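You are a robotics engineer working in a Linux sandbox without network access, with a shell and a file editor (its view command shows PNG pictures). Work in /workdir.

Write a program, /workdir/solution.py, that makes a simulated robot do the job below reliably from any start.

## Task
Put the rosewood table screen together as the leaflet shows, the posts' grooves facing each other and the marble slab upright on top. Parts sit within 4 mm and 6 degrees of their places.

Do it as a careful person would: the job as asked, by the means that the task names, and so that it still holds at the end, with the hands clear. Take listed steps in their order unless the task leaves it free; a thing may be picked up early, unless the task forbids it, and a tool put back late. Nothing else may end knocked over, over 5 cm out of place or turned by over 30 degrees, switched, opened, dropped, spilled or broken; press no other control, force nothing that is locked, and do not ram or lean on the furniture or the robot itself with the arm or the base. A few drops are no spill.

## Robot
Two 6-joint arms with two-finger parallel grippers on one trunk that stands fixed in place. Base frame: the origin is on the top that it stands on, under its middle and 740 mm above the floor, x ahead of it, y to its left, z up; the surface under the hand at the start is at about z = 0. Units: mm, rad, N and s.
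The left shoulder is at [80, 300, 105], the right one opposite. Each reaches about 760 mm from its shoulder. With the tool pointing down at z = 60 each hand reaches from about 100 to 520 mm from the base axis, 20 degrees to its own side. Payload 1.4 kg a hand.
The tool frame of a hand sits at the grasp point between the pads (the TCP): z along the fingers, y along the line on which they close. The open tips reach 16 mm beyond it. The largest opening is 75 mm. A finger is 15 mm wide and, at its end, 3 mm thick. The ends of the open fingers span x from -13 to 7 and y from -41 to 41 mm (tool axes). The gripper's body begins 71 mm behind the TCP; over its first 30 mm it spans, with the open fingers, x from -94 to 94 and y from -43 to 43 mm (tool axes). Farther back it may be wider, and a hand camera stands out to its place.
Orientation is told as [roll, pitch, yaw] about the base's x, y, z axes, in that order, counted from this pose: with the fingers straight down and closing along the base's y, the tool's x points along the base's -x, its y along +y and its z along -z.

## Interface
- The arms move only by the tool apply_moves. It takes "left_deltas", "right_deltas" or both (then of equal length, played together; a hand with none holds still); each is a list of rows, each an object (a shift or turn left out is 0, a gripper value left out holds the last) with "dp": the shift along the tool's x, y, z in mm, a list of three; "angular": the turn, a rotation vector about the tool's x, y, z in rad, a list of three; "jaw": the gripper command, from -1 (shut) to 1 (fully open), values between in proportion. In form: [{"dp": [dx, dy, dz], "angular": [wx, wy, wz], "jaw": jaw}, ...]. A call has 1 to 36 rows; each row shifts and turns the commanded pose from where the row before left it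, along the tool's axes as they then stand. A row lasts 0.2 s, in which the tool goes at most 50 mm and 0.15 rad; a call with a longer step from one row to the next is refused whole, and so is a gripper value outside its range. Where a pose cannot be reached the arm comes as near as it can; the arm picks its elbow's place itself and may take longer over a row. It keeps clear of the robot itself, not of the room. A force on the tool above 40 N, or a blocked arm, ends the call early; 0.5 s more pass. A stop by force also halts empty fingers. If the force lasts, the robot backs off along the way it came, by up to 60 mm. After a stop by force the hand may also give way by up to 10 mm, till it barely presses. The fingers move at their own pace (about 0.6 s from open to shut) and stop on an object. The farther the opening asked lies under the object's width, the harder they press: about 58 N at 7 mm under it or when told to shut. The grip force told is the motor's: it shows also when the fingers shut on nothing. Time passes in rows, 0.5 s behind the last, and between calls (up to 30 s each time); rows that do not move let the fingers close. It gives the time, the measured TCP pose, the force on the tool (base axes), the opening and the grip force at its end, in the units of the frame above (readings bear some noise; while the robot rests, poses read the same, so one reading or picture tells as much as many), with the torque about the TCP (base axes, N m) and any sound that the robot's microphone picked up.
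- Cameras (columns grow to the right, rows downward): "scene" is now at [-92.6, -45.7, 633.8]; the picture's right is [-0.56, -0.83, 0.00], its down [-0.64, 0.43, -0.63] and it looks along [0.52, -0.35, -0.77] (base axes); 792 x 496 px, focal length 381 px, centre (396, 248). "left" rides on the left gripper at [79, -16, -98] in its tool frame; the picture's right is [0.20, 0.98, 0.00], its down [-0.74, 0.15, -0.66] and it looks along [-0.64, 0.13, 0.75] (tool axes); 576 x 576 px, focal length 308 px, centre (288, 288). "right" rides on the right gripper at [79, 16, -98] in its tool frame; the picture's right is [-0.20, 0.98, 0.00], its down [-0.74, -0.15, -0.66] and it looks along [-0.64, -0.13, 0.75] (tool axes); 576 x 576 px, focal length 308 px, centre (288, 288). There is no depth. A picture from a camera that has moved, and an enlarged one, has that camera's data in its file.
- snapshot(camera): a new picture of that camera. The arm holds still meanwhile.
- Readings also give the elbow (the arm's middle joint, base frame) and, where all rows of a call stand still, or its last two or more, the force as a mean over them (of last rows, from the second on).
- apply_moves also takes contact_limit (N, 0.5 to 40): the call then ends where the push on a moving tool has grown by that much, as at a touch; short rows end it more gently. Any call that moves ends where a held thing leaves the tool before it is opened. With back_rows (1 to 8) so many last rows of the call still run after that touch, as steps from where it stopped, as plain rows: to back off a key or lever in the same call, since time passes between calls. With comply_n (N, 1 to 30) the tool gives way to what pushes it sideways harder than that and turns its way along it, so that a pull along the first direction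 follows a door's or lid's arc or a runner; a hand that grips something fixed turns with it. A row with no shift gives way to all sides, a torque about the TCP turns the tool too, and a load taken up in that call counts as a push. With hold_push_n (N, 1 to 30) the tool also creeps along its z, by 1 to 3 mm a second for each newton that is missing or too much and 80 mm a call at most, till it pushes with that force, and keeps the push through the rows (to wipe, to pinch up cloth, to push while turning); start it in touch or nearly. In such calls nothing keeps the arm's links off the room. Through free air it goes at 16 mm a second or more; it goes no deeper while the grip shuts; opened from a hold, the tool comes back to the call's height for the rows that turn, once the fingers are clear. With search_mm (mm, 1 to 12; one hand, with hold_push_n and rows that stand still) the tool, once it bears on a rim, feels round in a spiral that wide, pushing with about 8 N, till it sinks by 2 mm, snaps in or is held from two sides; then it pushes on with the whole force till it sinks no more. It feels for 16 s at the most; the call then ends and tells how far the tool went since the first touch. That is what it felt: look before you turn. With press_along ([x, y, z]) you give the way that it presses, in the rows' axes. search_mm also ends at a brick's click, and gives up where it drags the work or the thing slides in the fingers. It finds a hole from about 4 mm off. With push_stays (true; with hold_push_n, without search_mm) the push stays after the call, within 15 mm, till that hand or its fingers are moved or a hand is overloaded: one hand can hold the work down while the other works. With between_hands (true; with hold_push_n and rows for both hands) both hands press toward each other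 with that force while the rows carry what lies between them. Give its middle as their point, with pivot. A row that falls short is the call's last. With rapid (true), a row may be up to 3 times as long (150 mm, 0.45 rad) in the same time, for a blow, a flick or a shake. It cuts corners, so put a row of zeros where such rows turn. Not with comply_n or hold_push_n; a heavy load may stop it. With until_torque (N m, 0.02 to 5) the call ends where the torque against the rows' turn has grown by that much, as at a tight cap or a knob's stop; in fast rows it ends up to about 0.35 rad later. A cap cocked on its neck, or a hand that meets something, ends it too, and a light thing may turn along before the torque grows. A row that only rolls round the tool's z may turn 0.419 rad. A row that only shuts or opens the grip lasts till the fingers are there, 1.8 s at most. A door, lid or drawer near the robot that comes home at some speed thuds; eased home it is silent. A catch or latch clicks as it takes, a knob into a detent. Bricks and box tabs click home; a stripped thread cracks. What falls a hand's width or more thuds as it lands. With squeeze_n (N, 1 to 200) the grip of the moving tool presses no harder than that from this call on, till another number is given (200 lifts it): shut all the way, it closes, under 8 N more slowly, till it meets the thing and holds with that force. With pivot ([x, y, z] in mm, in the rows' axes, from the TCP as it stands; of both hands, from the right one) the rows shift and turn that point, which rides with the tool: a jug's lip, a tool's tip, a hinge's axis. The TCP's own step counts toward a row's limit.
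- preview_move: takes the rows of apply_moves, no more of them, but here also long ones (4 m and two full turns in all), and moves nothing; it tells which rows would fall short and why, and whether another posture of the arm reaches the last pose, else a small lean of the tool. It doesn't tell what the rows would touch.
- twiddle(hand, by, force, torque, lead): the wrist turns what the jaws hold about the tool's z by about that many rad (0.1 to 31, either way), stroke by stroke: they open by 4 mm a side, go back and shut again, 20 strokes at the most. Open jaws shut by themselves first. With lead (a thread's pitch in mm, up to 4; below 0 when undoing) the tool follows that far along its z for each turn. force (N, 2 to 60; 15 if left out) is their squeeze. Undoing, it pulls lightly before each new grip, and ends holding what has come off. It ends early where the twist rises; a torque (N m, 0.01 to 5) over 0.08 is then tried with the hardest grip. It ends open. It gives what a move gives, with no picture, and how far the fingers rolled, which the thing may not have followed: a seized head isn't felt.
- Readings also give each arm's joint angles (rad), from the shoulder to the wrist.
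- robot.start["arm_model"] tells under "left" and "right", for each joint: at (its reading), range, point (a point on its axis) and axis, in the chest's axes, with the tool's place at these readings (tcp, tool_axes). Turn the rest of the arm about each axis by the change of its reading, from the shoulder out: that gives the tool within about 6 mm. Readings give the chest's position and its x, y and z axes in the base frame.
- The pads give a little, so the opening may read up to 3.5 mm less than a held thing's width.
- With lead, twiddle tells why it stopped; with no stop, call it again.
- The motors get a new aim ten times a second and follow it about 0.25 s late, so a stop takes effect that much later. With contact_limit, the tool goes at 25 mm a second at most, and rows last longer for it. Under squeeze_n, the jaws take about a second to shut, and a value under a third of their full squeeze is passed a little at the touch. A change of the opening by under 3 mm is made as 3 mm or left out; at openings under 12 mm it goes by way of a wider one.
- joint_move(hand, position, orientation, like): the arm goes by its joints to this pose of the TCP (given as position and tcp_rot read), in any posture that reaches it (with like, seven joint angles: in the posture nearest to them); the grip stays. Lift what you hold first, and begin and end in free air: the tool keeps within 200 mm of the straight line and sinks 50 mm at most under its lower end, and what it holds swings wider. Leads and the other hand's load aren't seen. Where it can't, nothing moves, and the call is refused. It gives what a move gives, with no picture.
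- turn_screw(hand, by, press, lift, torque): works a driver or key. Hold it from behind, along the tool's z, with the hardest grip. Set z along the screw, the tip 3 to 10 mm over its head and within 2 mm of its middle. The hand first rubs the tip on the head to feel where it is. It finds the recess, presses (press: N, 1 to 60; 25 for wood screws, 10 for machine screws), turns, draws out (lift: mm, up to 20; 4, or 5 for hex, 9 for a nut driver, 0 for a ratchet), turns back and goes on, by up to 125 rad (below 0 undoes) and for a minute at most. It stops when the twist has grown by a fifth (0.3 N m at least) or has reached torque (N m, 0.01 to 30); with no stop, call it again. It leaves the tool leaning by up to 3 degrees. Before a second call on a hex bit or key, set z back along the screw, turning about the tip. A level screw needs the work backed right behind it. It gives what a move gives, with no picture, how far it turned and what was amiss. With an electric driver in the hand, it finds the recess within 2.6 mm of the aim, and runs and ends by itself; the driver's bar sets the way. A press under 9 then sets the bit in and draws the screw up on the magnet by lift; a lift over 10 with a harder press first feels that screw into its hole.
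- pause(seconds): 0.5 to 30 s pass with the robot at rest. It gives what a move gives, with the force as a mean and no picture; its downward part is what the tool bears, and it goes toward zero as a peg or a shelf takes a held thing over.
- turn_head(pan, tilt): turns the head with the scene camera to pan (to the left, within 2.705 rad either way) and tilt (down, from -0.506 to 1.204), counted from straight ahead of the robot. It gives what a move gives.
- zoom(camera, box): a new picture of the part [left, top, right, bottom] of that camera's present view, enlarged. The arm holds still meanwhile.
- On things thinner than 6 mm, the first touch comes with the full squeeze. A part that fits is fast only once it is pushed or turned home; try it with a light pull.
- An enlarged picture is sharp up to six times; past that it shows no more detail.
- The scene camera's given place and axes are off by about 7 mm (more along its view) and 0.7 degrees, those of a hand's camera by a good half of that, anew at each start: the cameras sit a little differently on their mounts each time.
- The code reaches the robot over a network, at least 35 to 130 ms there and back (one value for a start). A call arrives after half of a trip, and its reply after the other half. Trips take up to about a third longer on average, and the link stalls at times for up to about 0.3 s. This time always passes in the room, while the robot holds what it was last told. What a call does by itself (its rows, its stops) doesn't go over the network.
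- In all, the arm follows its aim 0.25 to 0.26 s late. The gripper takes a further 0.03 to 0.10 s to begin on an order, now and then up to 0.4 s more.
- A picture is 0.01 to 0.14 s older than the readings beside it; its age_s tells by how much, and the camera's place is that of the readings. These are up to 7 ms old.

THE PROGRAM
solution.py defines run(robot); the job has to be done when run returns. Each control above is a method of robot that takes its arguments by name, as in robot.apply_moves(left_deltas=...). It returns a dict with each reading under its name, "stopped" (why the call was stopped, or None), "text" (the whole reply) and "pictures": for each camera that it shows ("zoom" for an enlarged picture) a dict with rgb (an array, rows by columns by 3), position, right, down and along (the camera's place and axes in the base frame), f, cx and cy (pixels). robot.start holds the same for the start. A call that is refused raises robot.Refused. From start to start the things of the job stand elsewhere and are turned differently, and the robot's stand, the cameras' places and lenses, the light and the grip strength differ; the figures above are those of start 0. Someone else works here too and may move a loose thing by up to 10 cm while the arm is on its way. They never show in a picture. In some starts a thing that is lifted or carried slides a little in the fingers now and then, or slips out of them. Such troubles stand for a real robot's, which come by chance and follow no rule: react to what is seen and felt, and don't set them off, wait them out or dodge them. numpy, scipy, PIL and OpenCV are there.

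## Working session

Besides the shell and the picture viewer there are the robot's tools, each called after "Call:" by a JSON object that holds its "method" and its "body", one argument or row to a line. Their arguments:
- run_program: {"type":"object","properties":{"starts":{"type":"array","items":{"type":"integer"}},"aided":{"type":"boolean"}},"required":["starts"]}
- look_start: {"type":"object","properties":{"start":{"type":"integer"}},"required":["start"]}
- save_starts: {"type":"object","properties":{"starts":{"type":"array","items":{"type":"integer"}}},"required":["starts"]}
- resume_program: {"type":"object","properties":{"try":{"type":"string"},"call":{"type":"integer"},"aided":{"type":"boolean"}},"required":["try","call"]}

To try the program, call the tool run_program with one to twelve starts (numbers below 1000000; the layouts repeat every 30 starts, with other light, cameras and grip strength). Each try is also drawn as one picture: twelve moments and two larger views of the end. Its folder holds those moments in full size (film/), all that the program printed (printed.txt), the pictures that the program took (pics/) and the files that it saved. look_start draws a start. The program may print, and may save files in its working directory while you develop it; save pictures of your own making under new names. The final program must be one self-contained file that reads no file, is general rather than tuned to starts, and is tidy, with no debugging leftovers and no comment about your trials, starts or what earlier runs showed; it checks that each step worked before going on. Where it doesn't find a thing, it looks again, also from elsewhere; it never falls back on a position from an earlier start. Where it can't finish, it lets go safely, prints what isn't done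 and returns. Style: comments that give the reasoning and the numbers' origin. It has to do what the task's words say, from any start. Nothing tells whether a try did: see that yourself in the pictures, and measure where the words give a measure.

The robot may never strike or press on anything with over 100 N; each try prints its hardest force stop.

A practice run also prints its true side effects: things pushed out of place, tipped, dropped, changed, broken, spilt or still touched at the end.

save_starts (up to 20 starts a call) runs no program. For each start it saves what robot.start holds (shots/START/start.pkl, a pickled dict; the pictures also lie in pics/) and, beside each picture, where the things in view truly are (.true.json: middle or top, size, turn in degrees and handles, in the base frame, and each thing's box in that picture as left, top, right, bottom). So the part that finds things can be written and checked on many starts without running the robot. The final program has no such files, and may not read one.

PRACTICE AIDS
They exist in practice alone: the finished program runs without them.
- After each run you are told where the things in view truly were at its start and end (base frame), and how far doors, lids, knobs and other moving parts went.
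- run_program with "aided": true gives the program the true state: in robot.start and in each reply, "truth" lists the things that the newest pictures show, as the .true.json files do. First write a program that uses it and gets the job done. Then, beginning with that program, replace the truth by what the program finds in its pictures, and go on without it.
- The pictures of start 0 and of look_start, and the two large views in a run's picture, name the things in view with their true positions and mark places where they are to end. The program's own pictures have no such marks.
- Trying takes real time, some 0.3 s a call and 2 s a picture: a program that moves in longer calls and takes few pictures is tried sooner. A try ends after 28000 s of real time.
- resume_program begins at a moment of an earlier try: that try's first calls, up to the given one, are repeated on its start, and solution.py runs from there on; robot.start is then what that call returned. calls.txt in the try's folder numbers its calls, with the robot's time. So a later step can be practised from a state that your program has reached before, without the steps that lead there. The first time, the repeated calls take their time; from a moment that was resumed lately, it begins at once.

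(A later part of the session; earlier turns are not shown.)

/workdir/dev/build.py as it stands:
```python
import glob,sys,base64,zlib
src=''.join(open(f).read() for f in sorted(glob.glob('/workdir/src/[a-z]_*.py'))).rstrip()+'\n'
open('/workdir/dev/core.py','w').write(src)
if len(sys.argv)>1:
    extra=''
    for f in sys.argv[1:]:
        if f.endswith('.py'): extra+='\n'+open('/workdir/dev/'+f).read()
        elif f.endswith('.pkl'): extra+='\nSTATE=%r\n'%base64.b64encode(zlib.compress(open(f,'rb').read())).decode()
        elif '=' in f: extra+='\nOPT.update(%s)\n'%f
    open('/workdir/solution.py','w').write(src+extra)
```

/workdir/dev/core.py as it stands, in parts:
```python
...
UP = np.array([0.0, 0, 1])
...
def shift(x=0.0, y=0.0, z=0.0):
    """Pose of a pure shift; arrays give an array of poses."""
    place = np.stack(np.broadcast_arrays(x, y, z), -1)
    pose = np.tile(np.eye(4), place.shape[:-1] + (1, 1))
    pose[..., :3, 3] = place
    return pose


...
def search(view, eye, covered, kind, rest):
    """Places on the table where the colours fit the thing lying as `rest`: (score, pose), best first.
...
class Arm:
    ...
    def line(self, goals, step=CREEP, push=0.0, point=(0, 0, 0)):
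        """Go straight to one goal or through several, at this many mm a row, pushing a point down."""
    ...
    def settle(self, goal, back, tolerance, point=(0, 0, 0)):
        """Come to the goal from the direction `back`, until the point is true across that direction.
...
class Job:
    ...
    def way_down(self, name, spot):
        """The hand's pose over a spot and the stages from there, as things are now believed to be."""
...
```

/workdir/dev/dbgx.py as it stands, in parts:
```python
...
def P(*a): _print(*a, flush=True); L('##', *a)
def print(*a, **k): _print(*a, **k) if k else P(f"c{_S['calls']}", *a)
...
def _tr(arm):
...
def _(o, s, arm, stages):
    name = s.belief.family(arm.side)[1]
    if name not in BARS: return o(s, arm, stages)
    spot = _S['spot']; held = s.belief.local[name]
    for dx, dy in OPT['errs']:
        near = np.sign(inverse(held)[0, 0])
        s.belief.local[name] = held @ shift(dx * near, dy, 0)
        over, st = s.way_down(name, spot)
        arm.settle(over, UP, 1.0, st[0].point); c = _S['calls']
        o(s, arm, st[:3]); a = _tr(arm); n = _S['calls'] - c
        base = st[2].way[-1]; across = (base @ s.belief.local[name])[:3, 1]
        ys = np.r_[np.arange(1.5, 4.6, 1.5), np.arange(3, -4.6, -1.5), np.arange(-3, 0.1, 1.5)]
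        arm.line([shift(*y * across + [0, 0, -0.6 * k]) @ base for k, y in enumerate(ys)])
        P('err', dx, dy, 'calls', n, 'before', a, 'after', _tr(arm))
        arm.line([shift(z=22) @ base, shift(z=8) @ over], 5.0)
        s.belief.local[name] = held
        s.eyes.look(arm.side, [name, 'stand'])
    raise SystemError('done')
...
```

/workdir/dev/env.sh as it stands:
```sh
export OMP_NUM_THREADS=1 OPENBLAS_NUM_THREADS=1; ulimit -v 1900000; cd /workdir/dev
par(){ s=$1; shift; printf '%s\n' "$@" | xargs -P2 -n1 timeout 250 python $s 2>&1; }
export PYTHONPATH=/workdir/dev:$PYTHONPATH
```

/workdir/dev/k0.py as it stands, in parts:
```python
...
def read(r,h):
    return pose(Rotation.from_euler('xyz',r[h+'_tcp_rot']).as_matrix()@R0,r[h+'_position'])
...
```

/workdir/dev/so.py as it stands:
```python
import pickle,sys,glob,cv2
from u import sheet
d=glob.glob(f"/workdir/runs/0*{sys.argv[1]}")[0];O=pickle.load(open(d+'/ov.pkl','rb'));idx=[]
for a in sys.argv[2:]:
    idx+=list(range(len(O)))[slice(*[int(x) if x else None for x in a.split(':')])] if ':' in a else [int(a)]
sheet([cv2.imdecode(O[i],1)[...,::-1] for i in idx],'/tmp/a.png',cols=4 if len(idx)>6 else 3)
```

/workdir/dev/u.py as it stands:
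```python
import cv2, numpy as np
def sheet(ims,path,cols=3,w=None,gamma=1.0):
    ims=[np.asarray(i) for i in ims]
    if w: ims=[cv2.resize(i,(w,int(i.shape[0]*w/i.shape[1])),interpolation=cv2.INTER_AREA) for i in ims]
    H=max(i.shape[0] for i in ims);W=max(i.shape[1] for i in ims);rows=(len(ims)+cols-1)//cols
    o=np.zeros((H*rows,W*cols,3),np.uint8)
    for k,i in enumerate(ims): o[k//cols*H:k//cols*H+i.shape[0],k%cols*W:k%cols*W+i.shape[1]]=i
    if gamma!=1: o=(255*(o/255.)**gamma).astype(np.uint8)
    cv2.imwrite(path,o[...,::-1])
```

View /tmp/a.png

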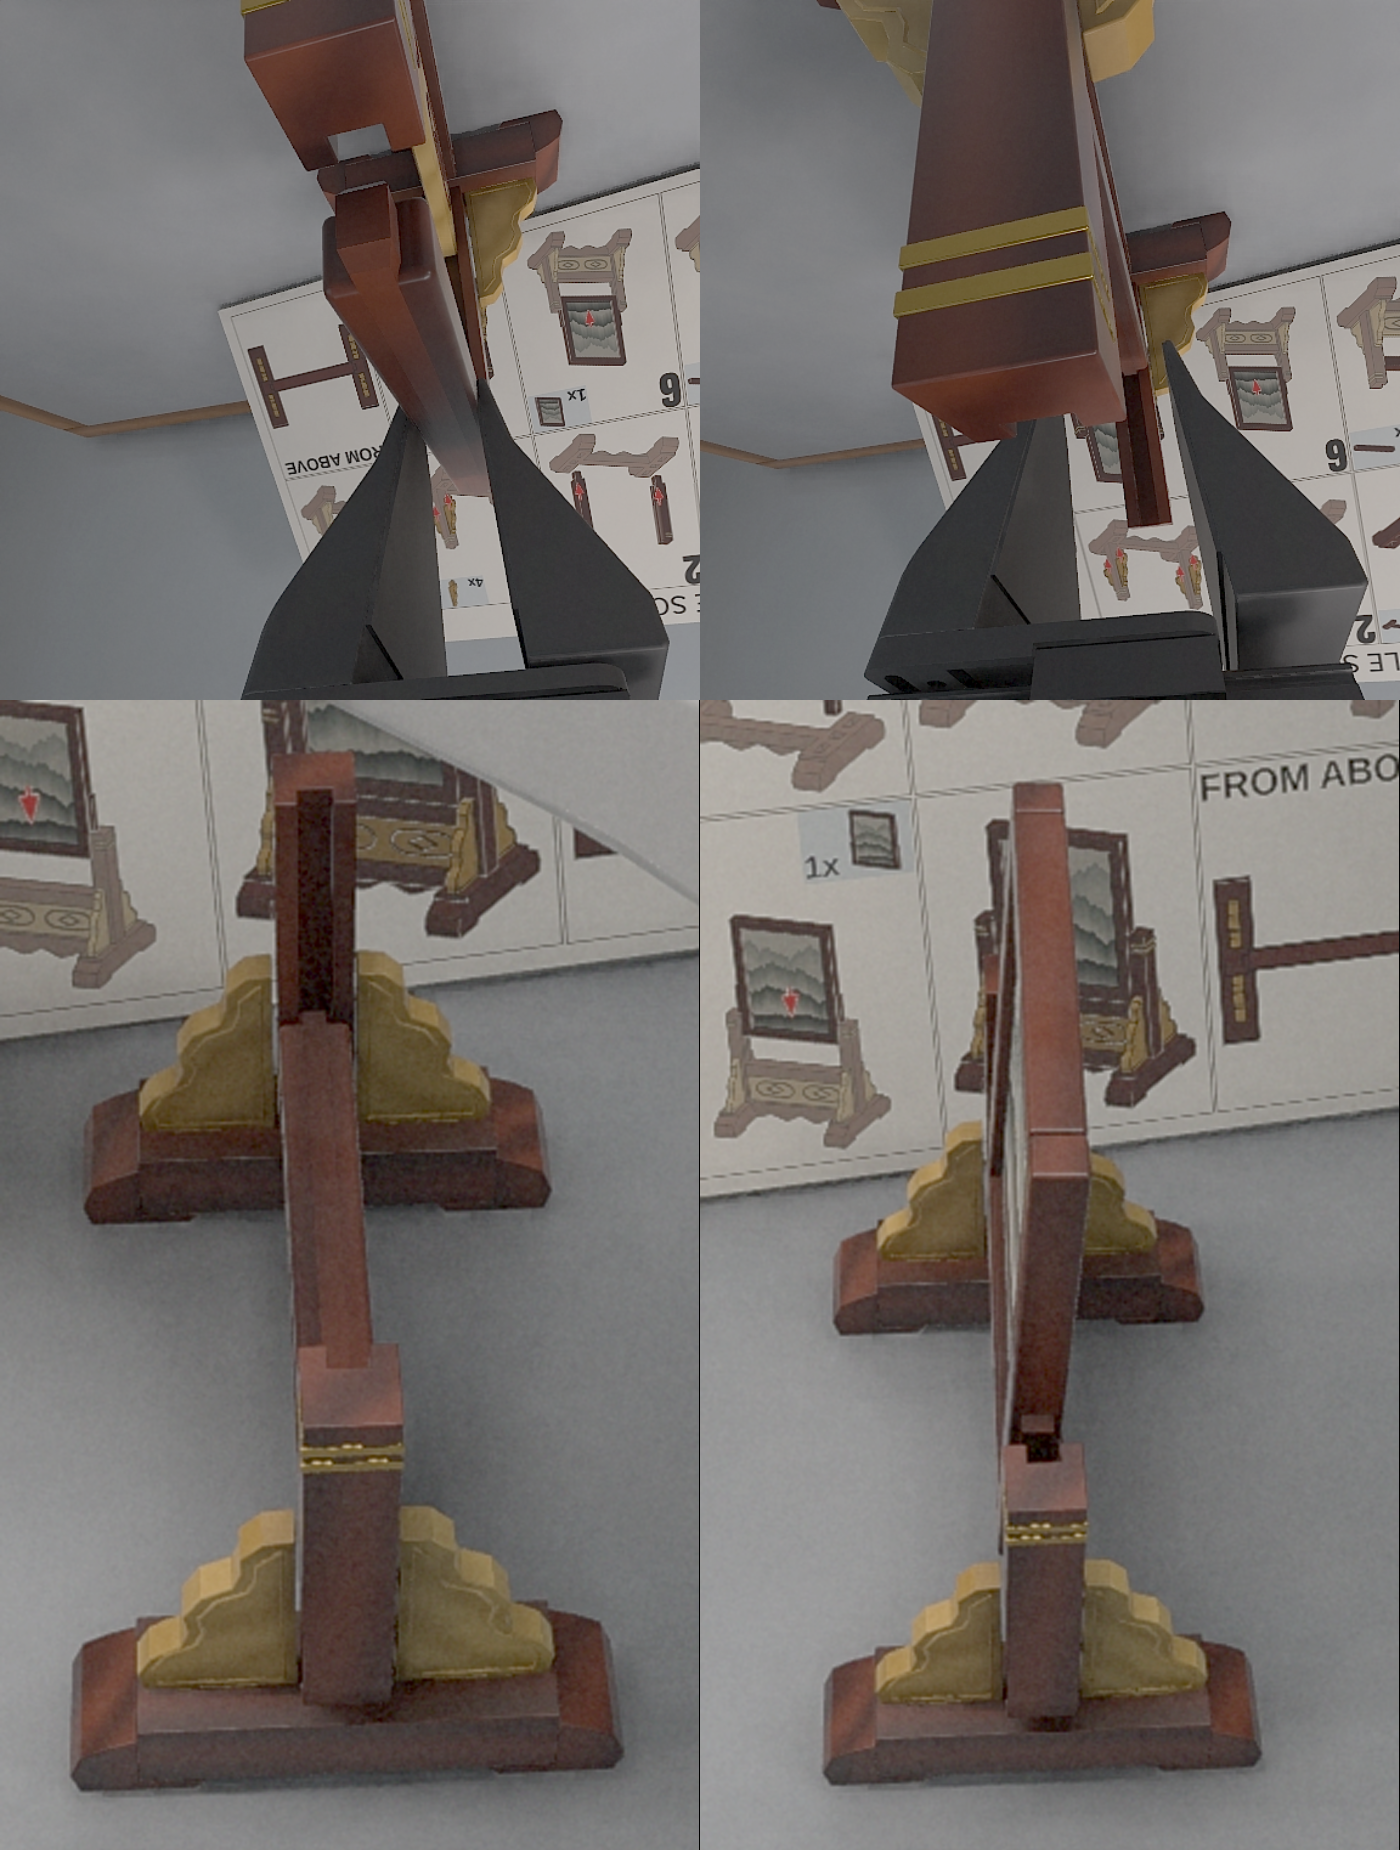

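```bash
cd /workdir/dev; . ./env.sh; python - <<'EOF'
s=open('x4.py').read()
a=s.index("        s.belief.local[name] = held @ shift(dx"); b=s.index("        P('err'")
s=s[:a]+"""        s.belief.local[name] = held @ shift(0, dy, 0)
        over, st = s.way_down(name, spot)
        lengthwise, across = (st[2].way[-1] @ s.belief.local[name])[:3, :2].T
        off = shift(*-dx * near * lengthwise); over = off @ over; st[0] = st[0]._replace(way=[off @ st[0].way[0]])
        arm.settle(over, UP, 1.0, st[0].point); c = _S['calls']
        o(s, arm, st[:3]); a = _tr(arm); n = _S['calls'] - c
        base = st[2].way[-1]
        ys = np.r_[1.25, 2.5, 3.75, 2.5, 1.25, 0, -1.25, -2.5, -3.75, -2.5, -1.25, 0]
        arm.line([shift(*y * across + [0, 0, -0.6 * k]) @ base for k, y in enumerate(ys)])
"""+s[b:]
open('x4.py','w').write(s)
EOF
cat dbg.py x4.py > dbgx.py; python build.py dbgx.py "errs=[(3.5,0),(3.5,1),(3.5,-1),(3.5,1.5),(3.5,-1.5),(3.5,2),(3.5,-2),(3.5,2.5),(3.5,-2.5),(2,1),(2,-1),(2,1.5),(2,-1.5),(1,1.5),(1,-1.5),(1,2),(1,-2)]" ../runs/040_start123/state_438.pkl
```

```text
(no output)
```

Call:
{"method": "resume_program", "body": {
  "try": "040_start123",
  "call": 438,
  "aided": true
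}}

```text
start 123: the program ran to its end; ended at 1063 s after 207 calls; force stops 0; side effects: screen rail is still touched; picture: runs/043_start123/film.png
truly, at the start (base frame, mm): screen stand middle [277.0, 34.0, 14.0], turned -122.0 degrees; grooved post middle [159.0, -185.0, 9.0], turned 122.0 degrees; grooved post middle [256.0, -196.0, 9.0], turned 91.0 degrees; carved bracket middle [266.0, 318.0, 46.0], turned -171.0 degrees; carved bracket middle [272.0, 278.0, 46.0], turned -171.0 degrees; carved bracket middle [279.0, 239.0, 46.0], turned -171.0 degrees; carved bracket middle [285.0, 200.0, 46.0], turned -171.0 degrees; carved panel middle [323.0, 266.0, 25.0], turned -81.0 degrees; cross rail middle [348.0, -186.0, 8.0], turned 62.0 degrees; marble slab middle [368.0, 274.0, 89.0], turned -81.0 degrees; slotted holder middle [319.0, 266.0, 11.0], turned -81.0 degrees; small block middle [338.0, 460.0, 11.0], turned -76.0 degrees; small block middle [188.0, 489.0, 11.0], turned -102.0 degrees; leaflet middle [545.0, 31.0, 133.0], turned -82.0 degrees; small block middle [256.0, 557.0, 11.0], turned -87.0 degrees; large cap block middle [363.0, 610.0, 18.0], turned -82.0 degrees
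truly, at the end (base frame, mm): screen stand middle [307.0, -9.0, 14.0], turned -177.0 degrees; grooved post middle [229.0, -14.0, 82.0], turned 1.0 degrees; grooved post middle [387.0, -5.0, 82.0], turned -177.0 degrees; carved bracket middle [231.0, -43.0, 53.0], turned -87.0 degrees; carved bracket middle [386.0, -34.0, 53.0], turned -86.0 degrees; carved bracket middle [383.0, 24.0, 53.0], turned 93.0 degrees; carved bracket middle [228.0, 15.0, 53.0], turned 93.0 degrees; carved panel middle [307.0, -9.0, 47.0], turned 4.0 degrees; cross rail middle [312.0, -11.0, 181.0], turned 3.0 degrees; marble slab middle [369.0, 274.0, 89.0], turned -81.0 degrees; leaflet middle [545.0, 31.0, 133.0], turned -82.0 degrees; small block middle [256.0, 489.0, 11.0], turned -99.0 degrees; small block middle [188.0, 489.0, 11.0], turned -102.0 degrees; small block middle [338.0, 460.0, 11.0], turned -76.0 degrees; slotted holder middle [319.0, 267.0, 11.0], turned -81.0 degrees; small block middle [256.0, 557.0, 11.0], turned -87.0 degrees
err 3.5 0 calls 3 before span 158 t1/0 after span 156 t0/0
err 3.5 1 calls 3 before span 158 t1/1 after span 156 t0/0
err 3.5 -1 calls 3 before span 158 t1/1 after span 157 t1/0
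err 3.5 1.5 calls 6 before span 159 t0/2 after span 157 t1/1
err 3.5 -1.5 calls 3 before span 156 t0/1 after span 157 t0/1
err 3.5 2 calls 3 before span 156 t1/1 after span 156 t1/1
err 3.5 -2 calls 3 before span 156 t0/0 after span 156 t0/0
err 3.5 2.5 calls 3 before span 158 t2/1 after span 158 t2/1
err 3.5 -2.5 calls 3 before span 157 t1/0 after span 157 t1/0
err 2 1 calls 3 before span 156 t0/0 after span 156 t1/0
err 2 -1 calls 3 before span 158 t2/0 after span 156 t0/0
err 2 1.5 calls 3 before span 158 t2/1 after span 158 t2/1
err 2 -1.5 calls 3 before span 157 t1/0 after span 156 t0/0
err 1 1.5 calls 3 before span 157 t1/1 after span 157 t1/2
err 1 -1.5 calls 3 before span 157 t1/0 after span 156 t0/0
err 1 2 calls 6 before span 156 t1/1 after span 158 t0/2
err 1 -2 calls 4 before span 158 t0/2 after span 158 t1/2
EXC SystemError('done')
rlr*****
end calls 611 pics 25 real 396s sim 1063s
```

```bash
cd /workdir/dev; . ./env.sh; cat > tops.py <<'EOF'
import glob,re,sys
for f in sorted(glob.glob('/workdir/runs/0[3-9]*/log.txt')):
    cur=None;out=[];seen=False;off=None
    for l in open(f):
        m=re.search(r'plan\(\d+s\) (\w+):',l)
        if m: cur=m[1];seen=False
        if '  tops' in l and not seen:
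            v=[float(x) for x in re.findall(r'-?\d+\.\d*',l)]
            if len(v)==4: out.append(f"{cur[0]}({abs(v[0])-74:+.1f},{abs(v[2])-74:+.1f})");seen=True
        if '## offsets' in l: off=l.split('offsets')[1].strip()
    if len(out)>2: print(f.split('/')[3],*out,re.sub(r'\s+',' ',off or ''))
EOF
python tops.py
```

```text
038_start100 p(+0.0,+0.0) r(+0.2,+0.2) s(+0.1,+0.0) slab[-0. 0.2 0. ] post1[ 0.1 -0.1 0. ] post2[-0.1 -0.2 0. ]
038_start105 p(-0.1,+0.4) r(+0.0,+0.4) s(+0.0,+0.3) slab[-0.3 0.2 -0.1] post1[ 0. 0.6 -0. ] post2[-0.5 -0. -0. ]
038_start114 p(-0.3,+0.0) r(-0.2,+0.4) s(-0.1,+0.4) slab[ 0.9 -0.2 -0.1] post1[ 0. 0.1 -0. ] post2[ 0.2 0.3 -0. ]
038_start117 p(+0.0,-0.3) r(+0.3,+0.1) s(+5.1,+5.4) post1[-3.9 0.3 -0.3] post2[ 3.8 -0.6 1.1] slab[ 0. -2. -0.5]
038_start99 p(+0.0,+0.1) r(-0.3,+0.6) s(+0.0,+0.4) slab[-0.2 -0.1 -0. ] post1[ 0. -0.2 0. ] post2[-0.2 -0.1 -0. ]
039_start106 p(-0.9,+0.5) r(-0.6,+1.2) s(-0.5,+0.8) s(-0.2,+0.7) s(-0.4,+4.4) 
039_start107 p(+0.4,-0.3) r(+0.3,+0.4) s(+0.2,+0.4) slab[ 0.3 0.8 -0.1] post1[-0.3 0. -0. ] post2[ 0.1 0.3 -0. ]
039_start109 p(+0.1,+0.0) r(+0.3,-0.5) s(+0.0,+0.0) slab[-0.5 0. -0.1] post1[0. 0. 0.] post2[ 0.1 -0.4 0. ]
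039_start116 p(+0.4,+0.4) r(-0.3,+0.1) s(-0.5,+0.0) slab[-0.9 -0.2 0. ] post1[-0.5 0.5 0. ] post2[0.1 0.1 0. ]
040_start106 p(-0.2,+0.0) r(-0.4,+0.7) s(+5.1,+5.1) s(+2.5,+3.9) s(+2.9,+4.8) slab[-1.8 -0.3 -0.4] post1[ 1.3 -0.2 2.7] post2[-1.9 -0.3 -0.1]
040_start118 p(+0.0,+0.3) r(-0.6,+0.7) s(-0.4,+0.4) slab[-2. 0.1 -0.3] post1[-0.2 -0.2 -0. ] post2[-0.5 -0.1 -0. ]
040_start123 p(-0.2,-0.3) r(+0.5,-0.4) s(+4.5,+4.6) slab[-0.6 -1.9 -0.2] post1[-0.2 0.3 -0. ] post2[0.1 0.1 0. ]
040_start130 p(-0.8,+0.0) r(+0.1,+0.0) s(-0.1,-0.2) slab[ 0.6 -0.1 0. ] post1[-0.2 0.2 0. ] post2[-0.1 0.3 0. ]
040_start97 p(+0.3,-0.3) r(+7.0,-3.7) s(+6.6,+0.0) slab[-0.2 -1.2 0.7] post1[-2.8 -0.9 -2.9] post2[0.2 0.3 0. ]
```

```bash
cd /workdir/dev; for r in 38_start117 40_start106; do n=$(grep "plan(.*rail:. -> rail" ../runs/0$r/log.txt | tail -1 | sed -E 's/^\[([0-9]+)\].*/\1/'); echo == $r; ./lg $r $((n+16)) $((n+38)) "post[12] |stand True|tops" | cut -c1-120; done; echo == 97; ./lg 40_start97 586 602 "post[12] |stand True|tops" | cut -c1-120
```

```text
== 38_start117
[557] fit 230 c557 l rail True 0.75/0.75/0.75 sh0.74 f 492 [0. -0. -0.1 0.1 0. 0.1]
[558] line to [211.8 103.3 188.1] miss [-0.5 -0.6 0. ] F [-0.1 -2.2 0.6] w 16.9
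[559] fit 234 c559 l rail True 0.77/0.77/0.77 sh0.74 f 496 [0. -0. -0. 0.1 -0. 0. ]
[560] line to [212.4 102.8 186. ] miss [-0.1 -0.6 -0.8] F [1. -1.6 1.7] w 16.9
[560] settled [-0.2 -0.6 -0.8] rot [0.1 0. -0. ] F [1. -1.6 1.7]
[561] fit 236 c561 s rail True-MOVED 0.49/0.72/0.71 sh0.40 f 1300 [0.1 0.1 -0.9 -0. 0.8 -0. ]
[562] fit 240 c562 l rail True 0.63/0.73/0.74 sh0.74 f 496 [-0.2 -0.2 0.8 0. -0.4 0.1]
[563] line to [211.8 102.4 186.3] miss [0.6 -0.3 0.1] F [1.6 -2.2 1. ] w 16.9
[563] settled [0.3 -0.5 0.3] rot [-0.1 0.1 -0.3] F [1.6 -2.2 1. ]
[564] line to [211.8 102.4 173.3] miss [-0. 0.7 -0.7] F [0.9 -1. -0.1] w 16.9
[565] line to [209.6 106.2 164.4] miss [-0.2 0.5 -0.3] F [-0.2 -0.7 0.4] w 16.9
[566] line to [211.4 103.2 156.4] miss [0.9 -0.1 2. ] F [0.4 1.6 -2.1] w 16.9
[567] line to [211.4 103.1 142.2] miss [0.2 -0.1 0.3] F [1.3 -2.3 2.1] w 16.9
[568] line to [211.4 103.1 128. ] miss [1.2 0. -0.6] F [1.8 -2.1 1.8] w 16.9
[569] line to [211.4 103.1 113.8] miss [0.9 -0.5 -0.9] F [0.6 -0.8 0.9] w 16.9
[570] line to [211.4 103.1 99.6] miss [1.6 -0.9 -1. ] F [-0.8 2.2 0.6] w 16.9
[571] line to [211.4 103.1 85.3] miss [1.2 -0.8 -2.4] F [-0.5 1. 4.1] w 16.9
[572] line to [210.2 103.9 87.7] miss [0.1 -0.2 -0.3] F [-0.3 1.6 -0.2] w 16.9
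[573] jaw 34 -> 33.8
[574] line to [210.2 103.9 107.7] miss [0.5 0.3 0.9] F [0.3 0.9 -2. ] w 33.8
[575] line to [210.2 103.9 127.7] miss [0.4 0.6 2.2] F [-0.5 0.9 -0.9] w 33.8
== 40_start106
[455] fit 190 c455 r rail True 0.74/0.74/0.74 sh0.78 f 417 [-0.1 -0.1 -0.3 -0.1 -0. 0. ]
[456] line to [308.4 -179. 186.4] miss [0.8 -0.5 -0.3] F [0.9 0. 1.4] w 17.1
[457] fit 194 c457 r rail True 0.71/0.71/0.74 sh0.79 f 422 [0.1 -0.1 -0.2 -0.1 0. 0. ]
[458] line to [308.7 -178.8 184.4] miss [0.7 -0.5 -0.4] F [1.6 2.5 2.7] w 17.1
[458] settled [0.6 -0.7 -0.5] rot [0. -0.1 -0.2] F [1.6 2.5 2.7]
[460] fit 199 c460 r rail True 0.74/0.73/0.79 sh0.78 f 410 [-0. -0. 0.2 -0.1 0. 0. ]
[461] line to [308.7 -179.1 184.2] miss [-0.6 -1.1 -0.3] F [1.6 0.6 1.2] w 17.1
[462] line to [308.7 -179.1 184.2] miss [1. 0.5 0.1] F [0.8 1.1 1.5] w 17.1
[463] line to [308.7 -179.1 184.2] miss [-1. 1.7 -0.2] F [1.3 1.7 1.5] w 17.1
[464] line to [308.7 -179.1 184.2] miss [-0.3 0.7 -0.1] F [1.8 1.3 2.2] w 17.1
[464] settled [-0.4 0.8 0.1] rot [-0.1 0.2 0.1] F [1.8 1.3 2.2]
[465] line to [308.7 -179.1 171.2] miss [0.7 0.3 -0.2] F [1.3 1.3 1.5] w 17.1
[466] line to [304.5 -177.7 162.2] miss [0.9 -0.9 -0.4] F [0.4 0.3 0.2] w 17.1
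[467] line to [307.8 -178.8 154.4] miss [-0.2 0.3 1.9] F [-2.8 -0.5 -2.7] w 17.1
[468] line to [308.3 -178.9 140.2] miss [-0.2 0.3 -0.8] F [0.6 2. 1.4] w 17.1
[469] line to [308.3 -178.9 126. ] miss [-0.1 0.3 -0.2] F [0. 2.7 0.7] w 17.1
[470] line to [308.3 -178.9 111.8] miss [0.6 0.2 0.7] F [0.5 1.2 0.4] w 17.1
[471] line to [308.3 -178.9 97.5] miss [0.7 0.3 1.3] F [0. 0.7 0. ] w 17.1
[472] line to [308.3 -178.9 83.3] miss [0.8 -0.5 -2.4] F [-1.6 0.9 3.3] w 17.1
[473] line to [307.4 -178.4 85.7] miss [-0.2 0.6 -0.1] F [-2.8 -1.9 1.3] w 17.1
[474] jaw 34 -> 34.1
[475] line to [307.4 -178.4 105.7] miss [0.7 0.3 3.2] F [-0.4 0.2 -1.4] w 34.1
== 97
[586] fit 228 c586 r panel True 0.52/0.58/0.56 sh0.43 f 484 [0.1 0.1 0. -0. -0.1 0.1]
[587] line to [339.6 -232.6 205.5] miss [-0.1 -0.1 0.8] F [2. 1. 0.4] w 6.8
[588] fit 232 c588 r panel True 0.51/0.59/0.59 sh0.43 f 487 [0. 0.1 0. 0. -0. 0.1]
[589] line to [339.5 -232.5 202.6] miss [-0.6 0.6 -0.6] F [0.1 0. 0.1] w 6.8
[589] settled [-0.7 0.4 -0.5] rot [-0.1 0.1 -0.3] F [0.1 0. 0.1]
[591] fit 237 c591 r panel True 0.53/0.59/0.59 sh0.43 f 487 [0. 0. 0.1 -0. -0.1 0. ]
[592] line to [339.6 -232.6 202.6] miss [-0.7 0.5 -0.2] F [2.5 1.8 2.9] w 6.8
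[592] settled [-0.9 0.4 -0. ] rot [-0. 0.2 -0.2] F [2.5 1.8 2.9]
[593] line to [339.6 -232.6 189.6] miss [1. -1.1 0.7] F [1.7 0.5 1. ] w 6.8
[594] line to [335.2 -231.4 180.6] miss [-0. -0.9 0.5] F [1.7 0.4 1.3] w 6.8
[595] line to [339.6 -232.6 173.5] miss [1.6 -1. 1.5] F [-1.3 -0.1 -2.9] w 6.8
[596] line to [339.7 -232.6 159. ] miss [0.3 -0.1 0.5] F [2.2 1.6 1.2] w 6.8
[597] line to [339.7 -232.6 144.5] miss [1.5 -1. 0.2] F [2.4 0.5 1.5] w 6.8
[598] line to [339.7 -232.6 130. ] miss [0.8 -0.3 -0.6] F [1.7 1.3 0. ] w 6.8
[599] line to [339.7 -232.6 115.5] miss [1.2 -0.2 -0.3] F [0.6 0.8 -0.1] w 6.8
[600] line to [339.7 -232.6 101. ] miss [1.3 -0.4 -0.2] F [0.9 0.9 2. ] w 6.8
[601] line to [339.7 -232.6 86.5] miss [1.3 -1.6 -3.7] F [-1.4 -0.4 3.8] w 6.8
[602] line to [339.7 -232.6 72. ] miss [1.3 -1.5 -9.3] F [-1.8 -1.4 8.2] w 6.8
```

```bash
cd /workdir/dev; . ./env.sh; ./lg 40_start97 692 709 | cut -c1-130; n=$(./lg 40_start97 703 709 | grep -o "fit [0-9]*" | awk '{print $2}' | tr '\n' ' '); python so.py 40_start97 $n
```

```text
[692] line to [346.6 -238.3 299.9] miss [-0.2 -0. 0.6] F [1.1 1.1 -0.8] w 13.6
[693] line to [342.3 -237.2 290.9] miss [-0.9 0.2 -0.7] F [1. 0.7 -0.6] w 13.6
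[694] line to [353.1 -240. 282.8] miss [-0.5 -0.1 0.7] F [-1.3 -0.5 -6.8] w 13.6
[695] line to [356.5 -239.9 269.1] miss [0.2 1.7 -0.5] F [1.8 1.9 -0.1] w 13.6
[696] line to [356.5 -239.9 255.3] miss [-0.3 1. -0.3] F [1. 1.3 -1.2] w 13.6
[697] line to [356.5 -239.9 241.5] miss [-0.3 0.7 0.8] F [2. 0.8 -1.4] w 13.6
[698] line to [356.5 -239.9 227.7] miss [1.4 3. -8.2] F [-1.2 0.6 1.7] w 13.6
[699] line to [355.1 -242.9 235.9] miss [0.6 -0.2 -0.1] F [-0.6 0.5 -1.2] w 13.6
[700] jaw 30 -> 29.6
[701] line to [355.1 -242.9 255.9] miss [1. -0. 2.9] F [-0.9 -0.5 -2.1] w 29.6
[702] line to [355.1 -242.9 291.9] miss [0.3 1.1 2.8] F [-1.4 -0.7 -3.4] w 29.6
[703] fit 277 c703 r stand None 0.32/0.37 sh0.06 f 385 [0.1 -1.5 -0.3 -0.1 0. -0.2]
[703] fit 278 c703 r slab True-MOVED 0.27/0.65/0.68 sh0.37 f 385 [3. -0.2 2.4 1.3 -1.2 -1.3]
[704] fit 279 c704 s stand True 0.55/0.55 sh0.37 f 1039 [-0.1 -0.1 0.1 0. 0. 0.1]
[704] ## offsets slab[0.5 -2.1 0.8] post1[-2.9 -0.7 -2.9] post2[-0. -0.1 -0. ]
[706] ## take stock
[706] ## offsets slab[0.5 -2.1 0.8] post1[-2.9 -0.7 -2.9] post2[-0. -0.1 -0. ]
[707] fit 280 c707 s slab True 0.66/0.68/0.67 sh0.61 f 991 [-1.3 1.6 -0.2 0.4 0.3 -0.6]
[707] fit 281 c707 s post1 True-MOVED 0.42/0.77/0.76 sh0.84 f 991 [0. -0. -2.8 0.9 -2.9 -0.1]
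[707] fit 282 c707 s post2 True 0.39/0.42/0.41 sh0.21 f 991 [-0. 0. 0. 0.3 -0.3 -0.2]
[707] fit 283 c707 s stand True 0.58/0.58 sh0.51 f 991 [-0.1 0.1 0.1 0. 0. -0. ]
[708] fit 284 c708 s holder True 0.84/0.86 sh0.79 f 1145 [1. -0.2 -0. -0. -0. 0.2]
[709] fit 285 c709 s stand True 0.58/0.58 sh0.51 f 1044 [-0.1 0. 0.1 0. 0. -0. ]
[709] ## offsets slab[-0.2 -1.2 0.7] post1[-2.8 -0.9 -2.9] post2[0.2 0.3 0. ]
[709] ## c709 The screen is put together.
[709] ## sdr> sdr> p2r p1r> p1r p1r b1r b2r> b2r b3l> b3l> b4r> b4r> b4r b3r> b3l> b3r> b3r plr**** rlr**** sbr
[709] ## end calls 709 pics 207 real 1024s sim 1049s
```

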